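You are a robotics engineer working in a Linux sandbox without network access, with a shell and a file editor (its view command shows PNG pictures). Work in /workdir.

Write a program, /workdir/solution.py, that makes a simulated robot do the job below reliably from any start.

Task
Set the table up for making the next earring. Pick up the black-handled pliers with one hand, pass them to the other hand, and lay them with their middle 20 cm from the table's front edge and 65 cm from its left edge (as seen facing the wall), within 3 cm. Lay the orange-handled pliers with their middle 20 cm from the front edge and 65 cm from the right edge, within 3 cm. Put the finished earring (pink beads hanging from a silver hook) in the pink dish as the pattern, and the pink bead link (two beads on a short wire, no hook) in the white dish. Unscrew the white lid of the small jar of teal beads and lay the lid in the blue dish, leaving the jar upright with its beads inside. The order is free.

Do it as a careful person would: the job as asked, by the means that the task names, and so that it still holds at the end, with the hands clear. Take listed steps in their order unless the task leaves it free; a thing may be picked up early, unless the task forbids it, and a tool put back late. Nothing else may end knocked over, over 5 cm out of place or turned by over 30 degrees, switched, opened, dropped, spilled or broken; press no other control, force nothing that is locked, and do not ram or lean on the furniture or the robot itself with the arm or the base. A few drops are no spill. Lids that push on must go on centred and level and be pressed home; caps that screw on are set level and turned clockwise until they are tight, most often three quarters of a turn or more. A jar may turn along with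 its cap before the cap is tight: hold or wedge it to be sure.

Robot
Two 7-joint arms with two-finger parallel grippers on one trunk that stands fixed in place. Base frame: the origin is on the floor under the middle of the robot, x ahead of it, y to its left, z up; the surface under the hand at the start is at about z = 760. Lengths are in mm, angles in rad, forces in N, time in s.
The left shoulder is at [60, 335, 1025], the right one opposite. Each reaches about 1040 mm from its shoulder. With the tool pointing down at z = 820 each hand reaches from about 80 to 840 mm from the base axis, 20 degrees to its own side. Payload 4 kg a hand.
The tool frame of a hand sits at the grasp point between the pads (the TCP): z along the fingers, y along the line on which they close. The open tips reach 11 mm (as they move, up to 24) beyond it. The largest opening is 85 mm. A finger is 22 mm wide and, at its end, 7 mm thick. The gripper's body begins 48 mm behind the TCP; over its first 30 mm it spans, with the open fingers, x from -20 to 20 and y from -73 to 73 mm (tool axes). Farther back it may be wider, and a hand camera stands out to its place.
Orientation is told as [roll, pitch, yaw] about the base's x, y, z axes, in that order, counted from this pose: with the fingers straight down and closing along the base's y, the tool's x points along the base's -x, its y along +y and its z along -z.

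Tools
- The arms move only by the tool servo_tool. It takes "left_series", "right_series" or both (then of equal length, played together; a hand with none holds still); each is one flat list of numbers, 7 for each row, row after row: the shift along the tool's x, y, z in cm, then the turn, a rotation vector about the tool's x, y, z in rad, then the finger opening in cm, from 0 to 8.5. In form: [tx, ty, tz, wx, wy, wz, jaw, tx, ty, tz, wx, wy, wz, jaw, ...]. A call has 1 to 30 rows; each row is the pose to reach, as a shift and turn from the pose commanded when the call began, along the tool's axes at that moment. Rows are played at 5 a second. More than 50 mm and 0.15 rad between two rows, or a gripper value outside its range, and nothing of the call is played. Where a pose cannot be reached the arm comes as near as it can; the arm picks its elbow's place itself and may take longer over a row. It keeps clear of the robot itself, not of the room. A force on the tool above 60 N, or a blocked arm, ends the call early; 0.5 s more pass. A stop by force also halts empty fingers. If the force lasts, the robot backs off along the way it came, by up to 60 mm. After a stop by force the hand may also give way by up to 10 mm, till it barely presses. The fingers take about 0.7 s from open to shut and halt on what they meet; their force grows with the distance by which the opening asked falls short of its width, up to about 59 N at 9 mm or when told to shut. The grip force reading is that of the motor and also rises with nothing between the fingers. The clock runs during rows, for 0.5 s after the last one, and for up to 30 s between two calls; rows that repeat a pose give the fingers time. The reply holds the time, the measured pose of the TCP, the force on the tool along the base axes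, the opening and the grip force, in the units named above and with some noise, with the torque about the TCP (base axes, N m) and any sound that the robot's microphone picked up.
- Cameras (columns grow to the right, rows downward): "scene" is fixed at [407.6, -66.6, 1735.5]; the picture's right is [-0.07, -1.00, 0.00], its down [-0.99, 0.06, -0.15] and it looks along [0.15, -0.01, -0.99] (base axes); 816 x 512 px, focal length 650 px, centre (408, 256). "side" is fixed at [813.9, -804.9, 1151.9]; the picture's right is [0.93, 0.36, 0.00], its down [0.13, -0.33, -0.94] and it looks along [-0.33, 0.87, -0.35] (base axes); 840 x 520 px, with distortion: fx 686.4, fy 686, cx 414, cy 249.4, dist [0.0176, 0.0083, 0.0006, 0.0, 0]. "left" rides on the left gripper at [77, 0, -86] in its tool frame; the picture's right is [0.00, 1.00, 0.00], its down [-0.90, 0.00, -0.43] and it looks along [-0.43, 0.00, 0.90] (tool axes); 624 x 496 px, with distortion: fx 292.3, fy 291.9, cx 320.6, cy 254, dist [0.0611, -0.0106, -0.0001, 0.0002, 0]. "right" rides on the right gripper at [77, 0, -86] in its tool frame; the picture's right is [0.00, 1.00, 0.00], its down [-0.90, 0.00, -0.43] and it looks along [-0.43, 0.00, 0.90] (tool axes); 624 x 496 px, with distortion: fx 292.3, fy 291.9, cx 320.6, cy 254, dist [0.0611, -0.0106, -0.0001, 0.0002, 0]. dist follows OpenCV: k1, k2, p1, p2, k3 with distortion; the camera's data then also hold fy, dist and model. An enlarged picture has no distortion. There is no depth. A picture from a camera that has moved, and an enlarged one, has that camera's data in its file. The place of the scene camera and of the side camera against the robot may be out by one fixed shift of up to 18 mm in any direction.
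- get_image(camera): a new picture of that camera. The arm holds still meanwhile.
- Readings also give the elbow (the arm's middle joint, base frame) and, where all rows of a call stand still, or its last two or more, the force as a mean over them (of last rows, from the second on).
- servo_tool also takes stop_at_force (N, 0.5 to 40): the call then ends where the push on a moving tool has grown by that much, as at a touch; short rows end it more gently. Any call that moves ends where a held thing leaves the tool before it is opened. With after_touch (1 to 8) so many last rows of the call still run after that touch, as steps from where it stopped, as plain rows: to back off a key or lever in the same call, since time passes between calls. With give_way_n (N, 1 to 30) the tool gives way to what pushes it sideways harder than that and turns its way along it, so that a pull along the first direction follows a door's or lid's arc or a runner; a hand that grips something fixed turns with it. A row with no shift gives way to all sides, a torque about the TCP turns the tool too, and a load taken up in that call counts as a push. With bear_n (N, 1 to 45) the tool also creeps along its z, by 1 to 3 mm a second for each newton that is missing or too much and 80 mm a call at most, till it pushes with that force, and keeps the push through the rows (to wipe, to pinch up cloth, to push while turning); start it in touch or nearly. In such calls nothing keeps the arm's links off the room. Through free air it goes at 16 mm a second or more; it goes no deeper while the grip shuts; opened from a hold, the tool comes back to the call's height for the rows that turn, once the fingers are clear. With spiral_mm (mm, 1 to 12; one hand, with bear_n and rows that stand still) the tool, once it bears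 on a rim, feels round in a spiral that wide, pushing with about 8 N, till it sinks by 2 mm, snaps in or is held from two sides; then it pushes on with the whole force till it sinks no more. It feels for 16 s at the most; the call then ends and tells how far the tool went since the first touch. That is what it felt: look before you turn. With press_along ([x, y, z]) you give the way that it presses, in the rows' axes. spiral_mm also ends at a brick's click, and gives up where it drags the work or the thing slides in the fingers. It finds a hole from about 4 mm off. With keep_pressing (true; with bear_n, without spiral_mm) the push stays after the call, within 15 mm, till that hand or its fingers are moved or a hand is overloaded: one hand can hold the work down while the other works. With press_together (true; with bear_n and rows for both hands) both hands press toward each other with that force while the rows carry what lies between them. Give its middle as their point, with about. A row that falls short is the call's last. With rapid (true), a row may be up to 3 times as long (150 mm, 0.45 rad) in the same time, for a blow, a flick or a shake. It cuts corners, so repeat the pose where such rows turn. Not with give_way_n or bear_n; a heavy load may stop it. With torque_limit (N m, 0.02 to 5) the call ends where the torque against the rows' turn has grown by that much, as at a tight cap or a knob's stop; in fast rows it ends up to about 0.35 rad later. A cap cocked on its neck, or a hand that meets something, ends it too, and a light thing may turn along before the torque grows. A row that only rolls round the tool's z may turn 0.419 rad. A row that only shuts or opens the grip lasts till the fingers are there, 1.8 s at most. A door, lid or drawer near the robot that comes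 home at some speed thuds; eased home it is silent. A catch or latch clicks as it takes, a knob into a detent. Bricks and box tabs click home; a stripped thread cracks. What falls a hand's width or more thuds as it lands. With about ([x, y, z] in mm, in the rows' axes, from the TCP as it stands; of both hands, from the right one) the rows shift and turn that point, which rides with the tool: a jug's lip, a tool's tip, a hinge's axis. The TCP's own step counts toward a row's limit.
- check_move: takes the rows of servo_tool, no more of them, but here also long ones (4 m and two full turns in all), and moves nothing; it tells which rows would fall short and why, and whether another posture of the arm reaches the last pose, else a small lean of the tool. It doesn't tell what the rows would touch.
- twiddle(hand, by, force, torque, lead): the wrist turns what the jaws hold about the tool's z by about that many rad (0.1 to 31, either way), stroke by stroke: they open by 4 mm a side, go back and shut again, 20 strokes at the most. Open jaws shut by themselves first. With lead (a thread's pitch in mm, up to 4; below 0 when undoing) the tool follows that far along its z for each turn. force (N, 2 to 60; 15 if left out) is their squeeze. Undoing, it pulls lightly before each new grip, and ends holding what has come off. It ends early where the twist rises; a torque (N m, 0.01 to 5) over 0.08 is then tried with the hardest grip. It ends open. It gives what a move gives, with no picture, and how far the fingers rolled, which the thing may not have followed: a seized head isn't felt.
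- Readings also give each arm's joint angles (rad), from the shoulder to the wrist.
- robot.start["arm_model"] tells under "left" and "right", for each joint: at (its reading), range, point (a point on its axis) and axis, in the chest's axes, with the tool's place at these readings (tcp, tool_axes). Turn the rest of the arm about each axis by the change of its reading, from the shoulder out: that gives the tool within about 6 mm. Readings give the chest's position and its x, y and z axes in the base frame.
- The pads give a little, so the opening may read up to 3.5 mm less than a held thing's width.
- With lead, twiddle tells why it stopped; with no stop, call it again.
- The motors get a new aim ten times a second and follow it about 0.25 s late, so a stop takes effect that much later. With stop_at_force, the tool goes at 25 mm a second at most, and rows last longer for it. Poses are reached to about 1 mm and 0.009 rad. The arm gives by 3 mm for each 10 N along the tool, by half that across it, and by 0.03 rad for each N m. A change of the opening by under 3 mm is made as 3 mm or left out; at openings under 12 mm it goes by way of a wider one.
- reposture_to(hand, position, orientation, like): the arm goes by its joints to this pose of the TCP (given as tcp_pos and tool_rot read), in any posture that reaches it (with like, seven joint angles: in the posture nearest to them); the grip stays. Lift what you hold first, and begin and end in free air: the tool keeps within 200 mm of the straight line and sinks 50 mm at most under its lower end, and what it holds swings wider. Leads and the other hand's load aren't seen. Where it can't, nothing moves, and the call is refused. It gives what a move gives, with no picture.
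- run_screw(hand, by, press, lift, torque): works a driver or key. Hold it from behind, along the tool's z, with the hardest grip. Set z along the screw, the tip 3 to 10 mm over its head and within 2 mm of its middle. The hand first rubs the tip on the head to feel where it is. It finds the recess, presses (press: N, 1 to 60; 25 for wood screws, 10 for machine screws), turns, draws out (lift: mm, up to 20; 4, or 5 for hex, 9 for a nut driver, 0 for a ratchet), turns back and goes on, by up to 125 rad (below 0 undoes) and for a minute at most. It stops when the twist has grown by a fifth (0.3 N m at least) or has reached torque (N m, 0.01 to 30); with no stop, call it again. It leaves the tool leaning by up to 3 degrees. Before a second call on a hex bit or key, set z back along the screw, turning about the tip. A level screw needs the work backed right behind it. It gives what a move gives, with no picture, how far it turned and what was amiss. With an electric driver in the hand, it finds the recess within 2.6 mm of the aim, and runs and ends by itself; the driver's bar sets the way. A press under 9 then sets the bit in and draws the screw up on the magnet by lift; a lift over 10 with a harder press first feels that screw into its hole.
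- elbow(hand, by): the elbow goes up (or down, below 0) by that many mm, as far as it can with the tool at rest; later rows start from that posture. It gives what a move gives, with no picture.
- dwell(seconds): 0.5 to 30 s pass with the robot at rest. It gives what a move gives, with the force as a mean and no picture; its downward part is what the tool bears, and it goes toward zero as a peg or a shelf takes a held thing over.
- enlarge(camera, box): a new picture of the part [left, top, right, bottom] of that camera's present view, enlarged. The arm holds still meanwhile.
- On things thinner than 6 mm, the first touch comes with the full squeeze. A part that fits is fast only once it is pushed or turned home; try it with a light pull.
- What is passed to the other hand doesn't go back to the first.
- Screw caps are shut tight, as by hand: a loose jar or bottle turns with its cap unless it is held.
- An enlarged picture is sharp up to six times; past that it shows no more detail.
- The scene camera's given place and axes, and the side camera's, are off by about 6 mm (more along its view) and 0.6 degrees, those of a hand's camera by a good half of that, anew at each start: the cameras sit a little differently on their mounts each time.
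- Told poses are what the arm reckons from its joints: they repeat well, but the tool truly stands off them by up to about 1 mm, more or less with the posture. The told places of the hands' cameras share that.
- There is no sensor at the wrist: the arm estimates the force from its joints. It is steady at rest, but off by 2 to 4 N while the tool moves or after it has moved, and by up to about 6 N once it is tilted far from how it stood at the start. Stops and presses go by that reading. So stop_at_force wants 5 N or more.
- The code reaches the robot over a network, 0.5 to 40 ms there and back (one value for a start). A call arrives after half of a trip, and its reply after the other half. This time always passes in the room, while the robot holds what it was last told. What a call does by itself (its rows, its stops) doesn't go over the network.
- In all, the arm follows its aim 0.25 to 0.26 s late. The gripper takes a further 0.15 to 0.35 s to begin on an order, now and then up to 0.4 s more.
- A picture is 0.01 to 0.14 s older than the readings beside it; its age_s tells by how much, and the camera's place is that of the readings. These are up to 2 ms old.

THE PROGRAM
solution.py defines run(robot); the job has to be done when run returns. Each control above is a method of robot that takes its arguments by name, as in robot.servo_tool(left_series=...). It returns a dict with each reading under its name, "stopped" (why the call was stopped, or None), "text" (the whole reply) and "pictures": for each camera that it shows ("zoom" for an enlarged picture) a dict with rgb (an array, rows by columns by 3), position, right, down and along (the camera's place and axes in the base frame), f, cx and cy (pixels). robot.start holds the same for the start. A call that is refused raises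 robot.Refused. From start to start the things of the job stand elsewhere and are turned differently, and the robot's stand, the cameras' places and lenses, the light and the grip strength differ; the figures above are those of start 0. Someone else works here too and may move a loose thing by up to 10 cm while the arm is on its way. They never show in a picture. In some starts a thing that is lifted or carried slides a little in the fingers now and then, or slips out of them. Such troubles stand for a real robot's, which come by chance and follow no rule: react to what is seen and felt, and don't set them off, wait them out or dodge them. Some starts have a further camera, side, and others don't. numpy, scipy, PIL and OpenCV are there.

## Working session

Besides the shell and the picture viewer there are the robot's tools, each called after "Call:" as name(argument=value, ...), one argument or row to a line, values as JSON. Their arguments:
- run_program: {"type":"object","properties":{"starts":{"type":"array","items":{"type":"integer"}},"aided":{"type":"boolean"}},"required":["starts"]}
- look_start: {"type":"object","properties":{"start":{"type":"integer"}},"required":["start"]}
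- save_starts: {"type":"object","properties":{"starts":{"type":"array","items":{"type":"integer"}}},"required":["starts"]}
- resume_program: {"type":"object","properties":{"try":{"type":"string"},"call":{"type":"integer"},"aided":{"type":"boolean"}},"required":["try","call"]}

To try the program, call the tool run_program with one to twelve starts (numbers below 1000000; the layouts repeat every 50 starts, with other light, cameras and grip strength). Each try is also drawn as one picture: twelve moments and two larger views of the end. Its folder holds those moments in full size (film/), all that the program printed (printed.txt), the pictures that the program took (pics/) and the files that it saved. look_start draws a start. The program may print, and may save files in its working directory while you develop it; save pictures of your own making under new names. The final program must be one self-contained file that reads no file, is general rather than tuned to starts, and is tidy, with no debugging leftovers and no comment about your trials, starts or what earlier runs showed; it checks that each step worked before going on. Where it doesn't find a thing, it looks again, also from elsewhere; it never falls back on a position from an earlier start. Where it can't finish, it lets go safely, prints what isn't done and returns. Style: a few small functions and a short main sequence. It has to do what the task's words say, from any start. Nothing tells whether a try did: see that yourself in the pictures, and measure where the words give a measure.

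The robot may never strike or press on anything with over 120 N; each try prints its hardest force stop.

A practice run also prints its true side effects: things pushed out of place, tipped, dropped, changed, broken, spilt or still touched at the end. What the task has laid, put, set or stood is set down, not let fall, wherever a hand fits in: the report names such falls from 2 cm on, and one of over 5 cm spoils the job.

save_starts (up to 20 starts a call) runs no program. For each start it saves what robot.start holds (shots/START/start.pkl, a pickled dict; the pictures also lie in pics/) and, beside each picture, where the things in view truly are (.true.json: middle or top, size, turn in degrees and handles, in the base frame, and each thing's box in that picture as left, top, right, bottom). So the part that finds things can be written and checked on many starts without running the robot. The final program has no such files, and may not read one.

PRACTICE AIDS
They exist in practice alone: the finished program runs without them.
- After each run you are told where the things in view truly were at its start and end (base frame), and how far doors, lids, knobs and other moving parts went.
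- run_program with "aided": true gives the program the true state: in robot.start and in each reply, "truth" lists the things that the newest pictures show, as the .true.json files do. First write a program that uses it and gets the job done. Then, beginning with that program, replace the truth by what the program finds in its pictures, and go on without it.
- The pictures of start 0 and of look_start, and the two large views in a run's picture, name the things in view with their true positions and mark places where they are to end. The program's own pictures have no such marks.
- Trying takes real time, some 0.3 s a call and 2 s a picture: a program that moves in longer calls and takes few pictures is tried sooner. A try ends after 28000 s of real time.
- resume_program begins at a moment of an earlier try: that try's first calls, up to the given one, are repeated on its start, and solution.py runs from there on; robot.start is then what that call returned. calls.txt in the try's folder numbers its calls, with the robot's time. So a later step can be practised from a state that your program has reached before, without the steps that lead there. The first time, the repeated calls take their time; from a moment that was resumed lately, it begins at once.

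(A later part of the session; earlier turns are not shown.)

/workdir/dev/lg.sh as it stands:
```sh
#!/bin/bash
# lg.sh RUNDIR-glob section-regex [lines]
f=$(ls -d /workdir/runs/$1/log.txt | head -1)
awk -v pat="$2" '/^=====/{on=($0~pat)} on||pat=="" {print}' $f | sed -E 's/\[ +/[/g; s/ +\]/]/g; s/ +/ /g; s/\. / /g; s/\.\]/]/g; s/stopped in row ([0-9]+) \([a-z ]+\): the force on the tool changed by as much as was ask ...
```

Call:
run_program(
  starts=[20,22,25,26,27,28,29,30,31,32,33,34],
)

```text
start 20: the program ran to its end; ended at 408 s after 312 calls; force stops 0; side effects: none; picture: runs/016_start20/film.png
truly, at the start (base frame, mm): flat-nose pliers middle [739.0, 36.0, 765.0], turned -90.0 degrees; work table top [650.0, 100.0, 760.0], turned -90.0 degrees; round-nose pliers middle [615.0, 27.0, 766.0], turned -90.0 degrees; bead earring middle [753.0, 129.0, 761.0], turned 129.0 degrees; sorting dish middle [556.0, -224.0, 772.0], turned 9.0 degrees; bead link middle [694.0, 196.0, 763.0], turned 114.0 degrees; sorting dish middle [396.0, -144.0, 772.0], turned -104.0 degrees; teal bead jar middle [480.0, -140.0, 789.0], turned -90.0 degrees; sorting dish middle [518.0, -12.0, 772.0], turned 102.0 degrees; jar lid middle [480.0, -140.0, 815.0], turned -90.0 degrees; steel bangle middle [650.0, -235.0, 762.0], turned -90.0 degrees; brass bangle middle [620.0, -320.0, 762.0], turned -90.0 degrees; round-nose pliers handle middle [589.0, 23.0, 766.0], turned to -0.0 degrees (shut 0.0, open 15.0); sponge middle [580.0, -430.0, 776.0]; gift box lid middle [770.0, -260.0, 781.0], turned -90.0 degrees; heart charm middle [750.0, -72.0, 770.0], turned 20.0 degrees
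truly, at the end (base frame, mm): flat-nose pliers middle [451.0, 210.0, 765.0], turned 81.0 degrees; work table top [650.0, 100.0, 760.0], turned -90.0 degrees; round-nose pliers middle [447.0, -7.0, 766.0], turned -118.0 degrees; bead earring middle [555.0, -231.0, 766.0], turned -62.0 degrees; sorting dish middle [554.0, -227.0, 772.0], turned 9.0 degrees; bead link middle [395.0, -146.0, 767.0], turned 35.0 degrees; sorting dish middle [396.0, -144.0, 772.0], turned -104.0 degrees; teal bead jar middle [476.0, -138.0, 789.0], turned -75.0 degrees; sorting dish middle [518.0, -11.0, 772.0], turned 102.0 degrees; kitchen scale tare button middle [524.0, 665.0, 779.0], slid to -0.0 (shut 0.0, open 2.0); water jug middle [630.0, -575.0, 832.0], turned -70.0 degrees; sponge middle [580.0, -430.0, 776.0]; kitchen scale middle [610.0, 720.0, 769.0], turned -90.0 degrees; brass bangle middle [620.0, -320.0, 762.0], turned -90.0 degrees; bead drop middle [539.0, -235.0, 767.0], turned to -0.9 degrees (shut -125.0, open 125.0); steel bangle middle [650.0, -235.0, 762.0], turned -90.0 degrees
truly, parts that move: round-nose pliers handle turns from 0 (shut) to 15 (open) degrees: -0 at the start, -0 to -0 on the way, -0 at the end; kitchen scale tare button slides from 0 (shut) to 2 (open) mm: -0 at the start, -0 to -0 on the way, -0 at the end; cleaner start key slides from 0 (shut) to 2 (open) mm: -0 at the start, -0 to -0 on the way, -0 at the end; bead drop turns from -125 (shut) to 125 (open) degrees: -101.7 at the start, -101.7 to 1.2 on the way, -0.9 at the end; flat-nose pliers handle turns from 0 (shut) to 24 (open) degrees: -0 at the start, -0 to -0 on the way, -0 at the end; pin end turns from 0 (shut) to 85 (open) degrees: -0 at the start, -0 to -0 on the way, -0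 at the end; cleaner time key slides from 0 (shut) to 2 (open) mm: -0 at the start, -0 to -0 on the way, -0 at the end

start 22: the program ran to its end; ended at 359 s after 274 calls; force stops 0; side effects: none; picture: runs/016_start22/film.png
truly, at the start (base frame, mm): flat-nose pliers middle [789.0, 36.0, 765.0], turned -90.0 degrees; work table top [700.0, 100.0, 760.0], turned -90.0 degrees; round-nose pliers middle [689.0, 27.0, 766.0], turned -90.0 degrees; bead earring middle [712.0, 162.0, 761.0], turned 136.0 degrees; sorting dish middle [760.0, -160.0, 772.0], turned -90.0 degrees; bead link middle [744.0, 196.0, 763.0], turned 114.0 degrees; sorting dish middle [650.0, -150.0, 772.0], turned -90.0 degrees; teal bead jar middle [530.0, -140.0, 789.0], turned -90.0 degrees; sorting dish middle [467.0, 196.0, 772.0], turned -113.0 degrees; jar lid middle [530.0, -140.0, 815.0], turned -90.0 degrees; ear hook middle [655.0, 176.0, 761.0], turned -29.0 degrees; ear hook middle [643.0, 255.0, 761.0], turned -35.0 degrees; ear hook middle [671.0, 150.0, 761.0], turned -5.0 degrees; ear hook middle [670.0, 145.0, 761.0], turned -92.0 degrees; ear hook middle [671.0, 119.0, 761.0], turned 9.0 degrees; ear hook middle [670.0, 119.0, 761.0], turned -166.0 degrees
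truly, at the end (base frame, mm): flat-nose pliers middle [501.0, 211.0, 765.0], turned 127.0 degrees; work table top [700.0, 100.0, 760.0], turned -90.0 degrees; round-nose pliers middle [505.0, -3.0, 766.0], turned -115.0 degrees; bead earring middle [750.0, -163.0, 765.0], turned 153.0 degrees; sorting dish middle [760.0, -160.0, 772.0], turned -90.0 degrees; bead link middle [649.0, -153.0, 767.0], turned 30.0 degrees; sorting dish middle [650.0, -150.0, 772.0], turned -90.0 degrees; teal bead jar middle [532.0, -139.0, 789.0], turned -90.0 degrees; sorting dish middle [431.0, 173.0, 772.0], turned -114.0 degrees; kitchen scale tare button middle [574.0, 665.0, 779.0], slid to -0.0 (shut 0.0, open 2.0); sponge middle [630.0, -430.0, 776.0]; water jug middle [680.0, -575.0, 832.0], turned -70.0 degrees; kitchen scale middle [660.0, 720.0, 769.0], turned -90.0 degrees; brass bangle middle [670.0, -320.0, 762.0], turned -90.0 degrees
truly, parts that move: round-nose pliers handle turns from 0 (shut) to 15 (open) degrees: -0 at the start, -0 to -0 on the way, -0 at the end; cleaner time key slides from 0 (shut) to 2 (open) mm: -0 at the start, -0 to -0 on the way, -0 at the end; kitchen scale tare button slides from 0 (shut) to 2 (open) mm: -0 at the start, -0 to -0 on the way, -0 at the end; cleaner start key slides from 0 (shut) to 2 (open) mm: -0 at the start, -0 to -0 on the way, -0 at the end; bead drop turns from -125 (shut) to 125 (open) degrees: -101.7 at the start, -125 to -101.7 on the way, -121.8 at the end; hook eye turns from 0 (shut) to 70 (open) degrees: -0 at the start, -0 to -0 on the way, -0 at the end; flat-nose pliers handle turns from 0 (shut) to 24 (open) degrees: -0 at the start, -0 to -0 on the way, -0 at the end

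start 25: the program ran to its end; ended at 419 s after 326 calls; force stops 0; side effects: none; picture: runs/016_start25/film.png
truly, at the start (base frame, mm): flat-nose pliers middle [789.0, -14.0, 765.0], turned -90.0 degrees; work table top [700.0, 50.0, 760.0], turned -90.0 degrees; round-nose pliers middle [630.0, -25.0, 766.0], turned -90.0 degrees; bead earring middle [727.0, -117.0, 761.0], turned -24.0 degrees; sorting dish middle [760.0, -210.0, 772.0], turned -90.0 degrees; bead link middle [744.0, 146.0, 763.0], turned 114.0 degrees; sorting dish middle [650.0, -200.0, 772.0], turned -90.0 degrees; teal bead jar middle [530.0, -190.0, 789.0], turned -90.0 degrees; sorting dish middle [390.0, 132.0, 772.0], turned 25.0 degrees; jar lid middle [530.0, -190.0, 815.0], turned -90.0 degrees; ear hook middle [642.0, 205.0, 761.0], turned -35.0 degrees; head pin middle [618.0, 264.0, 761.0], turned 160.0 degrees; ear hook middle [655.0, 126.0, 761.0], turned -29.0 degrees; sponge middle [630.0, -480.0, 776.0]; head pin middle [622.0, 264.0, 761.0], turned 164.0 degrees; head pin middle [626.0, 263.0, 761.0], turned 169.0 degrees
truly, at the end (base frame, mm): flat-nose pliers middle [510.0, 160.0, 765.0], turned 33.0 degrees; work table top [700.0, 50.0, 760.0], turned -90.0 degrees; round-nose pliers middle [508.0, -52.0, 766.0], turned -119.0 degrees; bead earring middle [760.0, -214.0, 766.0], turned -101.0 degrees; sorting dish middle [760.0, -210.0, 772.0], turned -90.0 degrees; bead link middle [649.0, -201.0, 767.0], turned 26.0 degrees; sorting dish middle [650.0, -200.0, 772.0], turned -90.0 degrees; teal bead jar middle [529.0, -185.0, 789.0], turned -73.0 degrees; sorting dish middle [390.0, 132.0, 772.0], turned 25.0 degrees; sponge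 middle [630.0, -480.0, 776.0]; water jug middle [680.0, -625.0, 832.0], turned -70.0 degrees; brass bangle middle [670.0, -370.0, 762.0], turned -90.0 degrees; steel bangle middle [700.0, -285.0, 762.0], turned -90.0 degrees
truly, parts that move: kitchen scale tare button slides from 0 (shut) to 2 (open) mm: -0 at the start, -0 to -0 on the way, -0 at the end; cleaner start key slides from 0 (shut) to 2 (open) mm: -0 at the start, -0 to -0 on the way, -0 at the end; bead drop turns from -125 (shut) to 125 (open) degrees: -101.7 at the start, -101.7 to 3.1 on the way, 3.1 at the end; round-nose pliers handle turns from 0 (shut) to 15 (open) degrees: -0 at the start, -0 to -0 on the way, -0 at the end; pin end turns from 0 (shut) to 85 (open) degrees: -0 at the start, -0 to -0 on the way, -0 at the end; pin end turns from 0 (shut) to 85 (open) degrees: 0 at the start, 0 to 0 on the way, 0 at the end; flat-nose pliers handle turns from 0 (shut) to 24 (open) degrees: -0 at the start, -0 to -0 on the way, -0 at the end
trouble: a pose is out of reach
trouble: stopped in row 4 (left hand): the held thing left the tool;

start 26: the program ran to its end; ended at 348 s after 266 calls; force stops 0; side effects: none; picture: runs/016_start26/film.png
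truly, at the start (base frame, mm): flat-nose pliers middle [839.0, 36.0, 765.0], turned -90.0 degrees; work table top [750.0, 100.0, 760.0], turned -90.0 degrees; round-nose pliers middle [719.0, 23.0, 766.0], turned -90.0 degrees; bead earring middle [788.0, -82.0, 761.0], turned 163.0 degrees; sorting dish middle [810.0, -160.0, 772.0], turned -90.0 degrees; bead link middle [794.0, 196.0, 763.0], turned 114.0 degrees; sorting dish middle [700.0, -109.0, 772.0], turned 85.0 degrees; teal bead jar middle [580.0, -140.0, 789.0], turned -90.0 degrees; sorting dish middle [579.0, 0.0, 772.0], turned -141.0 degrees; ear hook middle [705.0, 176.0, 761.0], turned -29.0 degrees; jar lid middle [580.0, -140.0, 815.0], turned -90.0 degrees; ear hook middle [693.0, 255.0, 761.0], turned -35.0 degrees; ear hook middle [720.0, 119.0, 761.0], turned -166.0 degrees; round-nose pliers handle middle [693.0, 19.0, 766.0], turned to -0.0 degrees (shut 0.0, open 15.0); flat-nose pliers handle middle [834.0, 75.0, 764.0], turned to -0.0 degrees (shut 0.0, open 24.0); bead drop middle [802.0, -79.0, 763.0], turned to -101.7 degrees (shut -125.0, open 125.0)
truly, at the end (base frame, mm): flat-nose pliers middle [553.0, 210.0, 765.0], turned 66.0 degrees; work table top [750.0, 100.0, 760.0], turned -90.0 degrees; round-nose pliers middle [552.0, -6.0, 766.0], turned -129.0 degrees; bead earring middle [805.0, -168.0, 765.0], turned -162.0 degrees; sorting dish middle [810.0, -160.0, 772.0], turned -90.0 degrees; bead link middle [700.0, -111.0, 767.0], turned 57.0 degrees; sorting dish middle [700.0, -109.0, 772.0], turned 85.0 degrees; teal bead jar middle [582.0, -141.0, 789.0], turned -89.0 degrees; sorting dish middle [613.0, -19.0, 772.0], turned -139.0 degrees; kitchen scale tare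 button middle [624.0, 665.0, 779.0], slid to -0.0 (shut 0.0, open 2.0); sponge middle [680.0, -430.0, 776.0]; water jug middle [730.0, -575.0, 832.0], turned -70.0 degrees; kitchen scale middle [710.0, 720.0, 769.0], turned -90.0 degrees; brass bangle middle [720.0, -320.0, 762.0], turned -90.0 degrees
truly, parts that move: round-nose pliers handle turns from 0 (shut) to 15 (open) degrees: -0 at the start, -0 to -0 on the way, -0 at the end; flat-nose pliers handle turns from 0 (shut) to 24 (open) degrees: -0 at the start, -0 to -0 on the way, -0 at the end; bead drop turns from -125 (shut) to 125 (open) degrees: -101.7 at the start, -125 to -98.5 on the way, -124.4 at the end; kitchen scale tare button slides from 0 (shut) to 2 (open) mm: -0 at the start, -0 to -0 on the way, -0 at the end; cleaner start key slides from 0 (shut) to 2 (open) mm: -0 at the start, -0 to -0 on the way, -0 at the end; pin end turns from 0 (shut) to 85 (open) degrees: 0 at the start, 0 to 0 on the way, 0 at the end

start 27: the program ran to its end; ended at 379 s after 300 calls; force stops 0; side effects: none; picture: runs/016_start27/film.png
truly, at the start (base frame, mm): flat-nose pliers middle [739.0, 86.0, 765.0], turned -90.0 degrees; work table top [650.0, 150.0, 760.0], turned -90.0 degrees; round-nose pliers middle [619.0, 71.0, 766.0], turned -90.0 degrees; bead earring middle [663.0, -3.0, 761.0], turned -18.0 degrees; sorting dish middle [524.0, -242.0, 772.0], turned -25.0 degrees; bead link middle [694.0, 246.0, 763.0], turned 114.0 degrees; sorting dish middle [600.0, -100.0, 772.0], turned -90.0 degrees; teal bead jar middle [480.0, -90.0, 789.0], turned -90.0 degrees; sorting dish middle [529.0, 27.0, 772.0], turned 15.0 degrees; jar lid middle [480.0, -90.0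, 815.0], turned -90.0 degrees; brass bangle middle [620.0, -270.0, 762.0], turned -90.0 degrees; steel bangle middle [650.0, -185.0, 762.0], turned -90.0 degrees; sponge middle [580.0, -380.0, 776.0]; gift box lid middle [770.0, -210.0, 781.0], turned -90.0 degrees; round-nose pliers handle middle [593.0, 67.0, 766.0], turned to -0.0 degrees (shut 0.0, open 15.0); ear hook middle [621.0, 169.0, 761.0], turned 9.0 degrees
truly, at the end (base frame, mm): flat-nose pliers middle [450.0, 260.0, 765.0], turned 83.0 degrees; work table top [650.0, 150.0, 760.0], turned -90.0 degrees; round-nose pliers middle [455.0, 48.0, 766.0], turned -113.0 degrees; sorting dish middle [522.0, -247.0, 772.0], turned -27.0 degrees; bead link middle [599.0, -103.0, 767.0], turned 62.0 degrees; sorting dish middle [600.0, -100.0, 772.0], turned -90.0 degrees; teal bead jar middle [483.0, -95.0, 789.0], turned -92.0 degrees; sorting dish middle [528.0, 27.0, 772.0], turned 15.0 degrees; water jug middle [630.0, -525.0, 832.0], turned -70.0 degrees; kitchen scale tare button middle [524.0, 715.0, 779.0], slid to -0.0 (shut 0.0, open 2.0); sponge middle [580.0, -380.0, 776.0]; bead drop middle [515.0, -249.0, 767.0], turned to -12.5 degrees (shut -125.0, open 125.0); kitchen scale middle [610.0, 770.0, 769.0], turned -90.0 degrees; brass bangle middle [620.0, -270.0, 762.0], turned -90.0 degrees; spacer bead middle [553.0, 272.0, 762.0], turned -4.0 degrees; spacer bead middle [567.0, 275.0, 762.0], turned -5.0 degrees
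truly, parts that move: round-nose pliers handle turns from 0 (shut) to 15 (open) degrees: -0 at the start, -0 to -0 on the way, -0 at the end; bead drop turns from -125 (shut) to 125 (open) degrees: -101.7 at the start, -101.7 to -8.8 on the way, -12.5 at the end; kitchen scale tare button slides from 0 (shut) to 2 (open) mm: -0 at the start, -0 to -0 on the way, -0 at the end; cleaner start key slides from 0 (shut) to 2 (open) mm: -0 at the start, -0 to -0 on the way, -0 at the end; flat-nose pliers handle turns from 0 (shut) to 24 (open) degrees: -0 at the start, -0 to -0 on the way, -0 at the end; cleaner time key slides from 0 (shut) to 2 (open) mm: -0 at the start, -0 to -0 on the way, -0 at the end

start 28: the program ran to its end; ended at 360 s after 269 calls; force stops 0; side effects: none; picture: runs/016_start28/film.png
truly, at the start (base frame, mm): flat-nose pliers middle [739.0, 36.0, 765.0], turned -90.0 degrees; work table top [650.0, 100.0, 760.0], turned -90.0 degrees; round-nose pliers middle [551.0, 30.0, 766.0], turned -90.0 degrees; bead earring middle [520.0, 287.0, 761.0], turned 109.0 degrees; sorting dish middle [698.0, -376.0, 772.0], turned -94.0 degrees; bead link middle [694.0, 196.0, 763.0], turned 114.0 degrees; sorting dish middle [638.0, -25.0, 772.0], turned -1.0 degrees; teal bead jar middle [480.0, -140.0, 789.0], turned -90.0 degrees; sorting dish middle [291.0, 140.0, 772.0], turned 157.0 degrees; jar lid middle [480.0, -140.0, 815.0], turned -90.0 degrees; steel bangle middle [650.0, -235.0, 762.0], turned -90.0 degrees; brass bangle middle [620.0, -320.0, 762.0], turned -90.0 degrees; round-nose pliers handle middle [525.0, 26.0, 766.0], turned to -0.0 degrees (shut 0.0, open 15.0); sponge middle [580.0, -430.0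, 776.0]; gift box lid middle [770.0, -260.0, 781.0], turned -90.0 degrees; heart charm middle [750.0, -72.0, 770.0], turned 20.0 degrees
truly, at the end (base frame, mm): flat-nose pliers middle [449.0, 209.0, 765.0], turned 82.0 degrees; work table top [650.0, 100.0, 760.0], turned -90.0 degrees; round-nose pliers middle [457.0, -1.0, 766.0], turned -73.0 degrees; bead earring middle [704.0, -369.0, 765.0], turned 1.0 degrees; sorting dish middle [698.0, -376.0, 772.0], turned -94.0 degrees; bead link middle [635.0, -28.0, 767.0], turned 35.0 degrees; sorting dish middle [638.0, -25.0, 772.0], turned -1.0 degrees; teal bead jar middle [486.0, -143.0, 789.0], turned -91.0 degrees; sorting dish middle [293.0, 140.0, 772.0], turned 158.0 degrees; water jug middle [630.0, -575.0, 832.0], turned -70.0 degrees; sponge middle [580.0, -430.0, 776.0]; brass bangle middle [620.0, -320.0, 762.0], turned -90.0 degrees; bead drop middle [692.0, -373.0, 767.0], turned to -124.6 degrees (shut -125.0, open 125.0); head pin middle [568.0, 314.0, 761.0], turned 160.0 degrees; head pin middle [572.0, 314.0, 761.0], turned 164.0 degrees; head pin middle [576.0, 313.0, 761.0], turned 169.0 degrees
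truly, parts that move: round-nose pliers handle turns from 0 (shut) to 15 (open) degrees: -0 at the start, -0 to -0 on the way, -0 at the end; bead drop turns from -125 (shut) to 125 (open) degrees: -101.7 at the start, -125 to -100.3 on the way, -124.6 at the end; cleaner time key slides from 0 (shut) to 2 (open) mm: -0 at the start, -0 to -0 on the way, -0 at the end; kitchen scale tare button slides from 0 (shut) to 2 (open) mm: -0 at the start, -0 to -0 on the way, -0 at the end; cleaner start key slides from 0 (shut) to 2 (open) mm: -0 at the start, -0 to -0 on the way, -0 at the end; pin end turns from 0 (shut) to 85 (open) degrees: -0 at the start, -0 to -0 on the way, -0 at the end; pin end turns from 0 (shut) to 85 (open) degrees: -0 at the start, -0 to -0 on the way, -0 at the end; pin end turns from 0 (shut) to 85 (open) degrees: -0 at the start, -0 to -0 on the way, -0 at the end

start 29: the program ran to its end; ended at 377 s after 284 calls; force stops 0; side effects: none; picture: runs/016_start29/film.png
truly, at the start (base frame, mm): flat-nose pliers middle [739.0, -14.0, 765.0], turned -90.0 degrees; work table top [650.0, 50.0, 760.0], turned -90.0 degrees; round-nose pliers middle [556.0, -68.0, 766.0], turned -90.0 degrees; sorting dish middle [710.0, -210.0, 772.0], turned -90.0 degrees; bead link middle [694.0, 146.0, 763.0], turned 114.0 degrees; sorting dish middle [629.0, -110.0, 772.0], turned -177.0 degrees; teal bead jar middle [480.0, -190.0, 789.0], turned -90.0 degrees; sorting dish middle [443.0, 86.0, 772.0], turned -136.0 degrees; jar lid middle [480.0, -190.0, 815.0], turned -90.0 degrees; ear hook middle [593.0, 205.0, 761.0], turned -35.0 degrees; ear hook middle [605.0, 126.0, 761.0], turned -29.0 degrees; ear hook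 middle [633.0, 187.0, 761.0], turned -151.0 degrees; ear hook middle [621.0, 100.0, 761.0], turned -5.0 degrees; head pin middle [568.0, 264.0, 761.0], turned 160.0 degrees; ear hook middle [637.0, 191.0, 761.0], turned -1.0 degrees; head pin middle [572.0, 264.0, 761.0], turned 164.0 degrees
truly, at the end (base frame, mm): flat-nose pliers middle [468.0, 158.0, 765.0], turned -38.0 degrees; work table top [650.0, 50.0, 760.0], turned -90.0 degrees; round-nose pliers middle [458.0, -52.0, 766.0], turned -88.0 degrees; bead earring middle [712.0, -210.0, 766.0], turned -131.0 degrees; sorting dish middle [710.0, -210.0, 772.0], turned -90.0 degrees; bead link middle [630.0, -110.0, 767.0], turned 46.0 degrees; sorting dish middle [629.0, -110.0, 772.0], turned -177.0 degrees; teal bead jar middle [481.0, -192.0, 789.0], turned -90.0 degrees; sorting dish middle [429.0, 86.0, 772.0], turned -137.0 degrees; kitchen scale tare button middle [524.0, 615.0, 779.0], slid to -0.0 (shut 0.0, open 2.0); sponge middle [580.0, -480.0, 776.0]; water jug middle [630.0, -625.0, 832.0], turned -70.0 degrees; kitchen scale middle [610.0, 670.0, 769.0], turned -90.0 degrees; brass bangle middle [620.0, -370.0, 762.0], turned -90.0 degrees; steel bangle middle [650.0, -285.0, 762.0], turned -90.0 degrees; teardrop pendant mould middle [750.0, 580.0, 764.0], turned -90.0 degrees
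truly, parts that move: kitchen scale tare button slides from 0 (shut) to 2 (open) mm: -0 at the start, -0 to -0 on the way, -0 at the end; round-nose pliers handle turns from 0 (shut) to 15 (open) degrees: -0 at the start, -0 to -0 on the way, -0 at the end; cleaner time key slides from 0 (shut) to 2 (open) mm: -0 at the start, -0 to -0 on the way, -0 at the end; cleaner start key slides from 0 (shut) to 2 (open) mm: -0 at the start, -0 to -0 on the way, -0 at the end; flat-nose pliers handle turns from 0 (shut) to 24 (open) degrees: -0 at the start, -0 to -0 on the way, -0 at the end; pin end turns from 0 (shut) to 85 (open) degrees: -0 at the start, -0 to -0 on the way, 0 at the end; bead drop turns from -125 (shut) to 125 (open) degrees: -101.7 at the start, -101.7 to -7.7 on the way, -7.7 at the end

start 30: the program ran to its end; ended at 501 s after 351 calls; force stops 0; side effects: none; picture: runs/016_start30/film.png
truly, at the start (base frame, mm): flat-nose pliers middle [739.0, 36.0, 765.0], turned -90.0 degrees; work table top [650.0, 100.0, 760.0], turned -90.0 degrees; round-nose pliers middle [608.0, -20.0, 766.0], turned -90.0 degrees; bead earring middle [779.0, 147.0, 761.0], turned 142.0 degrees; sorting dish middle [710.0, -160.0, 772.0], turned -90.0 degrees; bead link middle [694.0, 196.0, 763.0], turned 114.0 degrees; sorting dish middle [424.0, -232.0, 772.0], turned -116.0 degrees; teal bead jar middle [480.0, -140.0, 789.0], turned -90.0 degrees; sorting dish middle [356.0, 75.0, 772.0], turned 176.0 degrees; ear hook middle [605.0, 176.0, 761.0], turned -29.0 degrees; ear hook middle [592.0, 255.0, 761.0], turned -35.0 degrees; ear hook middle [621.0, 150.0, 761.0], turned -5.0 degrees; ear hook middle [620.0, 145.0, 761.0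], turned -92.0 degrees; ear hook middle [633.0, 237.0, 761.0], turned -151.0 degrees; ear hook middle [621.0, 120.0, 761.0], turned 9.0 degrees; ear hook middle [637.0, 241.0, 761.0], turned -1.0 degrees
truly, at the end (base frame, mm): flat-nose pliers middle [453.0, 213.0, 765.0], turned 80.0 degrees; work table top [650.0, 100.0, 760.0], turned -90.0 degrees; round-nose pliers middle [457.0, -2.0, 766.0], turned -103.0 degrees; bead earring middle [693.0, -161.0, 765.0], turned 144.0 degrees; sorting dish middle [706.0, -161.0, 772.0], turned -96.0 degrees; bead link middle [421.0, -233.0, 767.0], turned 6.0 degrees; sorting dish middle [424.0, -232.0, 772.0], turned -116.0 degrees; teal bead jar middle [478.0, -137.0, 789.0], turned -90.0 degrees; sorting dish middle [356.0, 74.0, 772.0], turned 176.0 degrees; kitchen scale tare button middle [524.0, 665.0, 779.0], slid to -0.0 (shut 0.0, open 2.0); water jug middle [630.0, -575.0, 832.0], turned -70.0 degrees; sponge middle [580.0, -430.0, 776.0]; kitchen scale middle [610.0, 720.0, 769.0], turned -90.0 degrees; brass bangle middle [620.0, -320.0, 762.0], turned -90.0 degrees; steel bangle middle [650.0, -235.0, 762.0], turned -90.0 degrees; teardrop pendant mould middle [750.0, 630.0, 764.0], turned -90.0 degrees
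truly, parts that move: kitchen scale tare button slides from 0 (shut) to 2 (open) mm: -0 at the start, -0 to -0 on the way, -0 at the end; round-nose pliers handle turns from 0 (shut) to 15 (open) degrees: -0 at the start, -0 to -0 on the way, -0 at the end; cleaner start key slides from 0 (shut) to 2 (open) mm: -0 at the start, -0 to -0 on the way, -0 at the end; bead drop turns from -125 (shut) to 125 (open) degrees: -101.7 at the start, -125 to -101.7 on the way, -124.8 at the end; flat-nose pliers handle turns from 0 (shut) to 24 (open) degrees: -0 at the start, -0 to 1.4 on the way, -0 at the end; phone side button slides from 0 (shut) to 1 (open) mm: -0 at the start, -0 to -0 on the way, -0 at the end; pin end turns from 0 (shut) to 85 (open) degrees: -0 at the start, -0 to -0 on the way, -0 at the end; top right findings cabinet drawer slides from 0 (shut) to 117 (open) mm: 0 at the start, 0 to 0 on the way, 0 at the end
trouble: the hand fell short
trouble: the hand fell short

start 31: the program ran to its end; ended at 386 s after 294 calls; force stops 0; side effects: none; picture: runs/016_start31/film.png
truly, at the start (base frame, mm): flat-nose pliers middle [839.0, -14.0, 765.0], turned -90.0 degrees; work table top [750.0, 50.0, 760.0], turned -90.0 degrees; round-nose pliers middle [751.0, -39.0, 766.0], turned -90.0 degrees; bead earring middle [859.0, 82.0, 761.0], turned 135.0 degrees; sorting dish middle [810.0, -210.0, 772.0], turned -90.0 degrees; bead link middle [794.0, 146.0, 763.0], turned 114.0 degrees; sorting dish middle [545.0, -370.0, 772.0], turned 19.0 degrees; teal bead jar middle [580.0, -190.0, 789.0], turned -90.0 degrees; sorting dish middle [473.0, 87.0, 772.0], turned 43.0 degrees; jar lid middle [580.0, -190.0, 815.0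], turned -90.0 degrees; ear hook middle [705.0, 126.0, 761.0], turned -29.0 degrees; ear hook middle [693.0, 205.0, 761.0], turned -35.0 degrees; ear hook middle [721.0, 100.0, 761.0], turned -5.0 degrees; ear hook middle [721.0, 69.0, 761.0], turned 9.0 degrees; ear hook middle [720.0, 95.0, 761.0], turned -92.0 degrees; head pin middle [668.0, 264.0, 761.0], turned 160.0 degrees
truly, at the end (base frame, mm): flat-nose pliers middle [560.0, 158.0, 765.0], turned 54.0 degrees; work table top [750.0, 50.0, 760.0], turned -90.0 degrees; round-nose pliers middle [556.0, -53.0, 766.0], turned -88.0 degrees; bead earring middle [800.0, -216.0, 765.0], turned -176.0 degrees; sorting dish middle [810.0, -210.0, 772.0], turned -90.0 degrees; bead link middle [547.0, -368.0, 767.0], turned 30.0 degrees; sorting dish middle [545.0, -370.0, 772.0], turned 19.0 degrees; teal bead jar middle [581.0, -187.0, 789.0], turned -87.0 degrees; sorting dish middle [472.0, 89.0, 772.0], turned 43.0 degrees; kitchen scale tare button middle [624.0, 615.0, 779.0], slid to -0.0 (shut 0.0, open 2.0); sponge middle [680.0, -480.0, 776.0]; water jug middle [730.0, -625.0, 832.0], turned -70.0 degrees; kitchen scale middle [710.0, 670.0, 769.0], turned -90.0 degrees; brass bangle middle [720.0, -370.0, 762.0], turned -90.0 degrees
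truly, parts that move: kitchen scale tare button slides from 0 (shut) to 2 (open) mm: -0 at the start, -0 to -0 on the way, -0 at the end; cleaner start key slides from 0 (shut) to 2 (open) mm: -0 at the start, -0 to -0 on the way, -0 at the end; flat-nose pliers handle turns from 0 (shut) to 24 (open) degrees: -0 at the start, -0 to -0 on the way, -0 at the end; bead drop turns from -125 (shut) to 125 (open) degrees: -101.7 at the start, -125 to -98.1 on the way, -111.2 at the end; round-nose pliers handle turns from 0 (shut) to 15 (open) degrees: -0 at the start, -0 to -0 on the way, -0 at the end; resin lamp key slides from 0 (shut) to 2 (open) mm: -0 at the start, -0 to -0 on the way, -0 at the end; pin end turns from 0 (shut) to 85 (open) degrees: 0 at the start, 0 to 0 on the way, 0 at the end; pin end turns from 0 (shut) to 85 (open) degrees: 0 at the start, 0 to 0 on the way, 0 at the end

start 32: the program ran to its end; ended at 407 s after 296 calls; force stops 0; side effects: none; picture: runs/016_start32/film.png
truly, at the start (base frame, mm): flat-nose pliers middle [789.0, -14.0, 765.0], turned -90.0 degrees; work table top [700.0, 50.0, 760.0], turned -90.0 degrees; round-nose pliers middle [607.0, -52.0, 766.0], turned -90.0 degrees; bead earring middle [722.0, 89.0, 761.0], turned 121.0 degrees; sorting dish middle [749.0, -445.0, 772.0], turned 175.0 degrees; bead link middle [744.0, 146.0, 763.0], turned 114.0 degrees; sorting dish middle [422.0, -224.0, 772.0], turned 22.0 degrees; teal bead jar middle [530.0, -190.0, 789.0], turned -90.0 degrees; sorting dish middle [546.0, 263.0, 772.0], turned -133.0 degrees; jar lid middle [530.0, -190.0, 815.0], turned -90.0 degrees; round-nose pliers handle middle [582.0, -55.0, 766.0], turned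 to -0.0 degrees (shut 0.0, open 15.0); steel bangle middle [700.0, -285.0, 762.0], turned -90.0 degrees; brass bangle middle [670.0, -370.0, 762.0], turned -90.0 degrees; ear hook middle [655.0, 126.0, 761.0], turned -29.0 degrees; ear hook middle [643.0, 205.0, 761.0], turned -35.0 degrees; sponge middle [630.0, -480.0, 776.0]
truly, at the end (base frame, mm): flat-nose pliers middle [503.0, 159.0, 765.0], turned 66.0 degrees; work table top [700.0, 50.0, 760.0], turned -90.0 degrees; round-nose pliers middle [505.0, -52.0, 766.0], turned -114.0 degrees; bead earring middle [746.0, -444.0, 768.0], turned 96.0 degrees; sorting dish middle [749.0, -445.0, 772.0], turned 175.0 degrees; bead link middle [423.0, -226.0, 767.0], turned 36.0 degrees; sorting dish middle [422.0, -224.0, 772.0], turned 22.0 degrees; teal bead jar middle [530.0, -189.0, 789.0], turned -89.0 degrees; sorting dish middle [545.0, 263.0, 772.0], turned -133.0 degrees; sponge middle [630.0, -480.0, 776.0]; water jug middle [680.0, -625.0, 832.0], turned -70.0 degrees; brass bangle middle [670.0, -370.0, 762.0], turned -90.0 degrees; bead drop middle [730.0, -449.0, 768.0], turned to 0.8 degrees (shut -125.0, open 125.0); jar lid middle [545.0, 263.0, 770.0], turned -160.0 degrees; steel bangle middle [700.0, -285.0, 762.0], turned -90.0 degrees
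truly, parts that move: round-nose pliers handle turns from 0 (shut) to 15 (open) degrees: -0 at the start, -0 to -0 on the way, -0 at the end; kitchen scale tare button slides from 0 (shut) to 2 (open) mm: -0 at the start, -0 to -0 on the way, -0 at the end; cleaner start key slides from 0 (shut) to 2 (open) mm: -0 at the start, -0 to -0 on the way, -0 at the end; cleaner time key slides from 0 (shut) to 2 (open) mm: -0 at the start, -0 to -0 on the way, -0 at the end; pin end turns from 0 (shut) to 85 (open) degrees: -0 at the start, -0 to -0 on the way, -0 at the end; pin end turns from 0 (shut) to 85 (open) degrees: 0 at the start, 0 to 0 on the way, 0 at the end; bead drop turns from -125 (shut) to 125 (open) degrees: -101.7 at the start, -101.7 to 7.6 on the way, 0.8 at the end; flat-nose pliers handle turns from 0 (shut) to 24 (open) degrees: -0 at the start, -0 to -0 on the way, -0 at the end
trouble: the fingers closed on nothing

start 33: the program ran to its end; ended at 376 s after 282 calls; force stops 0; side effects: none; picture: runs/016_start33/film.png
truly, at the start (base frame, mm): flat-nose pliers middle [839.0, 86.0, 765.0], turned -90.0 degrees; work table top [750.0, 150.0, 760.0], turned -90.0 degrees; round-nose pliers middle [710.0, 52.0, 766.0], turned -90.0 degrees; bead earring middle [627.0, 273.0, 761.0], turned 57.0 degrees; sorting dish middle [810.0, -110.0, 772.0], turned -90.0 degrees; bead link middle [794.0, 246.0, 763.0], turned 114.0 degrees; sorting dish middle [700.0, -100.0, 772.0], turned -90.0 degrees; teal bead jar middle [580.0, -90.0, 789.0], turned -90.0 degrees; sorting dish middle [463.0, 162.0, 772.0], turned -92.0 degrees; jar lid middle [580.0, -90.0, 815.0], turned -90.0 degrees; bead drop middle [627.0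, 259.0, 763.0], turned to -101.7 degrees (shut -125.0, open 125.0); steel bangle middle [750.0, -185.0, 762.0], turned -90.0 degrees; round-nose pliers handle middle [684.0, 48.0, 766.0], turned to -0.0 degrees (shut 0.0, open 15.0); brass bangle middle [720.0, -270.0, 762.0], turned -90.0 degrees; ear hook middle [705.0, 226.0, 761.0], turned -29.0 degrees; sponge middle [680.0, -380.0, 776.0]
truly, at the end (base frame, mm): flat-nose pliers middle [552.0, 262.0, 765.0], turned 67.0 degrees; work table top [750.0, 150.0, 760.0], turned -90.0 degrees; round-nose pliers middle [557.0, 48.0, 766.0], turned -103.0 degrees; sorting dish middle [810.0, -110.0, 772.0], turned -90.0 degrees; bead link middle [700.0, -100.0, 767.0], turned 39.0 degrees; sorting dish middle [700.0, -100.0, 772.0], turned -90.0 degrees; teal bead jar middle [582.0, -91.0, 789.0], turned -89.0 degrees; sorting dish middle [463.0, 160.0, 772.0], turned -92.0 degrees; kitchen scale tare button middle [624.0, 715.0, 779.0], slid to -0.0 (shut 0.0, open 2.0); water jug middle [730.0, -525.0, 832.0], turned -70.0 degrees; sponge middle [680.0, -380.0, 776.0]; kitchen scale middle [710.0, 770.0, 769.0], turned -90.0 degrees; brass bangle middle [720.0, -270.0, 762.0], turned -90.0 degrees
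truly, parts that move: bead drop turns from -125 (shut) to 125 (open) degrees: -101.7 at the start, -101.7 to 111.9 on the way, 111.9 at the end; round-nose pliers handle turns from 0 (shut) to 15 (open) degrees: -0 at the start, -0 to -0 on the way, -0 at the end; kitchen scale tare button slides from 0 (shut) to 2 (open) mm: -0 at the start, -0 to -0 on the way, -0 at the end; flat-nose pliers handle turns from 0 (shut) to 24 (open) degrees: -0 at the start, -0 to -0 on the way, -0 at the end; phone side button slides from 0 (shut) to 1 (open) mm: -0 at the start, -0 to -0 on the way, -0 at the end; pin end turns from 0 (shut) to 85 (open) degrees: 0 at the start, 0 to 0 on the way, 0 at the end
trouble: stopped in row 4 (left hand): the held thing left the tool;

start 34: the program ran to its end; ended at 434 s after 312 calls; force stops 0; side effects: none; picture: runs/016_start34/film.png
truly, at the start (base frame, mm): flat-nose pliers middle [739.0, -14.0, 765.0], turned -90.0 degrees; work table top [650.0, 50.0, 760.0], turned -90.0 degrees; round-nose pliers middle [576.0, -45.0, 766.0], turned -90.0 degrees; sorting dish middle [525.0, -315.0, 772.0], turned -105.0 degrees; bead link middle [694.0, 146.0, 763.0], turned 114.0 degrees; sorting dish middle [399.0, -313.0, 772.0], turned 125.0 degrees; teal bead jar middle [480.0, -190.0, 789.0], turned -90.0 degrees; sorting dish middle [566.0, -174.0, 772.0], turned -174.0 degrees; jar lid middle [480.0, -190.0, 815.0], turned -90.0 degrees; brass bangle middle [620.0, -370.0, 762.0], turned -90.0 degrees; sponge middle [580.0, -480.0, 776.0]; steel bangle middle [650.0, -285.0, 762.0], turned -90.0 degrees; ear hook middle [605.0, 126.0, 761.0], turned -29.0 degrees; ear hook middle [620.0, 95.0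, 761.0], turned -92.0 degrees; ear hook middle [621.0, 69.0, 761.0], turned 9.0 degrees; round-nose pliers handle middle [550.0, -49.0, 766.0], turned to -0.0 degrees (shut 0.0, open 15.0)
truly, at the end (base frame, mm): flat-nose pliers middle [452.0, 159.0, 765.0], turned 67.0 degrees; work table top [650.0, 50.0, 760.0], turned -90.0 degrees; round-nose pliers middle [457.0, -53.0, 766.0], turned -87.0 degrees; sorting dish middle [525.0, -315.0, 772.0], turned -105.0 degrees; bead link middle [398.0, -314.0, 767.0], turned 60.0 degrees; sorting dish middle [399.0, -313.0, 772.0], turned 125.0 degrees; teal bead jar middle [479.0, -186.0, 789.0], turned -89.0 degrees; sorting dish middle [565.0, -174.0, 772.0], turned -175.0 degrees; sponge middle [580.0, -480.0, 776.0]; water jug middle [630.0, -625.0, 832.0], turned -70.0 degrees; bead drop middle [530.0, -320.0, 767.0], turned to 124.0 degrees (shut -125.0, open 125.0); kitchen scale middle [610.0, 670.0, 769.0], turned -90.0 degrees; brass bangle middle [620.0, -370.0, 762.0], turned -90.0 degrees; steel bangle middle [650.0, -285.0, 762.0], turned -90.0 degrees; jar lid middle [562.0, -175.0, 770.0], turned -78.0 degrees; teardrop pendant mould middle [750.0, 580.0, 764.0], turned -90.0 degrees
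truly, parts that move: round-nose pliers handle turns from 0 (shut) to 15 (open) degrees: -0 at the start, -0 to -0 on the way, -0 at the end; bead drop turns from -125 (shut) to 125 (open) degrees: -101.7 at the start, -101.7 to 125 on the way, 124 at the end; cleaner time key slides from 0 (shut) to 2 (open) mm: -0 at the start, -0 to -0 on the way, -0 at the end; kitchen scale tare button slides from 0 (shut) to 2 (open) mm: -0 at the start, -0 to -0 on the way, -0 at the end; cleaner start key slides from 0 (shut) to 2 (open) mm: -0 at the start, -0 to -0 on the way, -0 at the end; flat-nose pliers handle turns from 0 (shut) to 24 (open) degrees: -0 at the start, -0 to -0 on the way, -0 at the end; pin end turns from 0 (shut) to 85 (open) degrees: -0 at the start, -0 to -0 on the way, -0 at the end; pin end turns from 0 (shut) to 85 (open) degrees: 0 at the start, 0 to 0 on the way, 0 at the end
trouble: the fingers closed on nothing
trouble: stopped in row 3 (right hand): the held thing left the tool;
```

```bash
cd /workdir/dev; for r in 20 27 30; do echo "== $r"; W=200 ./lg.sh 016_start$r "earring" | sed -E 's/ T \[[^]]*\]//' | grep -v "^pic" | awk '/^plan/{n=0} {buf[++k]=$0} /^in dish/{for(i=k-12;i<=k;i++) print buf[i]; exit}' | cut -c1-150; done; W=220 ./lg.sh 016_start30 "" | sed -E 's/ T \[[^]]*\]//' | grep -v "^pic" | grep -B6 -A4 TROUBLE | cut -c1-170
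```

```text
== 20
plan 1.40 left [0.9 2.2 0] [3.64 0.55 5.7 19] [555.1 -228.3] 60
 52.6 left [553 -223 873.7] [-0.8 0.1 -0.7] [-91 31 0] F [-1.6 0.2 -2.7] jaw 5.9 51.6 [0.54 0.87 0.64] 
 53.6 left [554.5 -223.1 829.9] [0.7 0 0.5] [-91 32 0] F [0.2 2.5 -2.6] jaw 5.9 52.2 [0.55 0.79 0.65] 
 56.7 left [553.9 -224.4 809.9] [0.1 -1.3 16.7] [-92 32 0] F [-0.2 0.7 -4.3] jaw 5.9 52.0 [0.56 0.75 0.65] TOUCH 13 
 57.6 left [553.3 -223.7 810.3] [-0.6 0.7 -0.2] [-92 32 0] F [0.1 1.3 -3.9] jaw 5.9 51.9 [0.56 0.75 0.65] 
 59.1 left [553.3 -223.7 810.3] [0 0 0] [-92 32 0] F [0.5 1.2 -4] jaw 18.9 0.0 [0.56 0.75 0.65] 
 60.5 left [554 -224.1 895.7] [0.7 -0.4 0.4] [-92 32 0] F [-0.7 3.5 -3.1] jaw 18.9 0.1 [0.5 0.91 0.65] 
 66.2 left [431.1 569.4 1041.5] [1.1 -0.6 1.5] [69 25 -0] F [0.2 -0.7 -0.7] jaw 85.1 0.0 [0.38 0.9 -1.03] 
 67.7 left [429.1 570.8 1039.5] [-0.9 0.8 -0.5] [69 25 0] F [0.9 -0.1 -0.2] jaw 85.1 0.1 [0.38 0.91 -1.03] 
 70.7 right [478.1 -241.1 870.2] [-0.2 0.6 0.2] [13 20 -0] F [0.9 -0.8 1.7] jaw 85.1 0.1 [0.64 0.31 -0.6] 
glance right [558 -224] [('pink dish', [555.7, -223.7], 0.66)]
spot pink dish [([555.7, -223.7], 0, 0.66)]
in dish [('earring', [-4.4, -16.7], 0.89)]
== 27
glance right [528 -236] [('pink dish', [525.7, -243.2], 0.67)]
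spot pink dish [([525.7, -243.2], 0, 0.67)]
plan 0.31 right [-5.4 -0.6 0] [0.25 0.35 5.7 16.5] [521.4 -245.7] 30
 51.8 right [518.3 -246.5 874.1] [-0.2 1.1 -0.4] [44 20 -0] F [1.2 -0.4 0.9] jaw 5.7 60.3 [0.87 0.63 -0.09] 
 52.7 right [518.5 -248.4 829.8] [0 -0.8 0.3] [44 20 -0] F [2.7 -0.6 0.4] jaw 5.7 60.4 [1 0.51 -0.18] 
 55.7 right [518.5 -247.1 806.6] [0 0.5 13.3] [44 20 -0] F [0.5 -1.3 1.7] jaw 5.7 59.9 [1.07 0.44 -0.24] TOUCH 12 
 56.6 right [518.4 -247.2 806.7] [-0.1 -0.1 -0.5] [44 20 -0] F [0.6 -1.1 1.6] jaw 5.7 59.7 [1.07 0.44 -0.24] 
 58.2 right [518 -247.9 806.6] [-0.4 -0.7 -0.1] [44 20 -0] F [1 -0.7 1.3] jaw 16.7 0.0 [1.07 0.44 -0.24] 
 59.5 right [518.2 -247.4 892.6] [0.2 0.5 1] [44 20 -0] F [0.3 0.3 -0.1] jaw 16.7 0.0 [0.81 0.67 -0.05] 
 61.1 right [469.2 -301.7 869.7] [0.4 -0.5 -0.3] [46 20 -0] F [1.8 0.1 0.4] jaw 85.3 0.1 [0.87 0.59 0.03] 
glance right [526 -243] [('pink dish', [525.8, -243.2], 0.67)]
spot pink dish [([525.8, -243.2], 0, 0.67)]
in dish []
== 30
glance left [727 -173] [('pink dish', [708.8, -159.6], 0.61)]
spot pink dish [([708.8, -159.6], 0, 0.61)]
plan 0.79 left [-0.6 0.6 0] [3.39 0.55 5.7 16.5] [710.1 -164.5] 105
 51.9 left [708.6 -162.2 875.2] [0.5 0.1 0.8] [-61 32 -0] F [-0.1 1 2.2] jaw 5.5 56.4 [0.78 0.89 0.2] 
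 52.9 left [708.3 -162.3 829.4] [0.2 0 -0] [-61 32 0] F [-0.5 -0.7 2] jaw 5.5 56.3 [0.83 0.81 0.17] 
 57.0 left [708 -161.3 792.8] [-0.1 1 -0.4] [-61 32 0] F [0 -0.2 2.2] jaw 5.5 56.1 [0.84 0.74 0.16] 
 58.0 left [707.8 -161.6 793.1] [-0.2 -0.3 -0.3] [-61 32 -0] F [-0.2 -0.2 2.2] jaw 5.5 56.1 [0.84 0.74 0.16] 
 59.5 left [707.8 -161.6 793.1] [0 0 0] [-61 32 0] F [-0.2 -0.2 2.3] jaw 16.8 0.1 [0.84 0.74 0.16] 
 60.9 left [707.6 -162.3 878.5] [-0.2 -0.7 0.4] [-61 32 0] F [-0.4 -0.3 2.4] jaw 16.8 0.0 [0.77 0.89 0.2] 
 62.5 left [644.7 -110.3 870.1] [0.5 0.1 0.1] [-37 20 -0] F [0.2 -0.2 1.1] jaw 85.2 0.0 [0.8 0.98 -0.41] 
glance left [709 -160] [('pink dish', [709.4, -159.9], 0.61)]
spot pink dish [([709.4, -159.9], 0, 0.61)]
in dish [('earring', [-0.8, -5.0], 0.93)]
plan 0.24 right [-7.5 0 0] [0 0.15 5.7 14] [706.5 -164.1] 30
 373.6 right [650.2 -197.1 873.1] [0.6 -0.2 0.1] [30 9 0] F [3 -1 0] jaw 5.5 56.6 [-2.8 -0.95 -3.06] 
glance right [711 -162] [('pink dish', [710.5, -161.1], 0.61)]
spot pink dish [([710.5, -161.1], 0, 0.61)]
plan 0.21 right [-7.5 0 0] [0 0.15 5.7 14] [705.7 -162.4] 15
 375.2 right [688 -176 873.4] [-17.4 -13.5 -0.2] [21 9 -0] F [1.8 0.1 0.1] jaw 5.5 55.9 [-3.05 -1.01 -3.07] 
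TROUBLE the hand fell short
plan 0.15 right [-7.5 0 0] [0 0.15 5.7 14.7] [527.1 81.5] 60
 378.6 right [493.2 24.5 870.9] [-1.1 -0.1 0.9] [60 9 -0] F [1.6 0.2 1.7] jaw 5.5 55.9 [-2.93 -0.83 -2.93] 
glance right [527 82] []
plan 0.01 right [-7.5 0 0] [0 0.15 5.7 14.7] [524.2 77.8] 45
 381.3 right [520.8 68.2 870.9] [-3.3 -9.4 0.3] [48 8 0] F [1.2 0 1] jaw 5.5 56.2 [-3.05 -0.93 -3.06] 
TROUBLE the hand fell short
plan 0.03 right [-7.5 0 0] [0 0.15 5.7 14.7] [524.2 103.2] 45
check right right hand would fall short: row 1, 2, 3, 4 (row 1: joint 5, 7 at its end (1 is at the shoulder); short by 20.0 mm and 0.035 rad; another posture of the arm r
 387.4 right [501.2 62.2 870.2] [0.1 -0.8 -0.3] [-148 8 -0] F [2.3 0.1 1.8] jaw 5.5 56.1 [-2.36 -1.55 -0.58] 
 392.3 right [481 57.8 870] [-0.4 0 -0.1] [15 9 -0] F [0.8 0.7 0] jaw 5.5 56.2 [-1.87 -1.43 1.83] 
```

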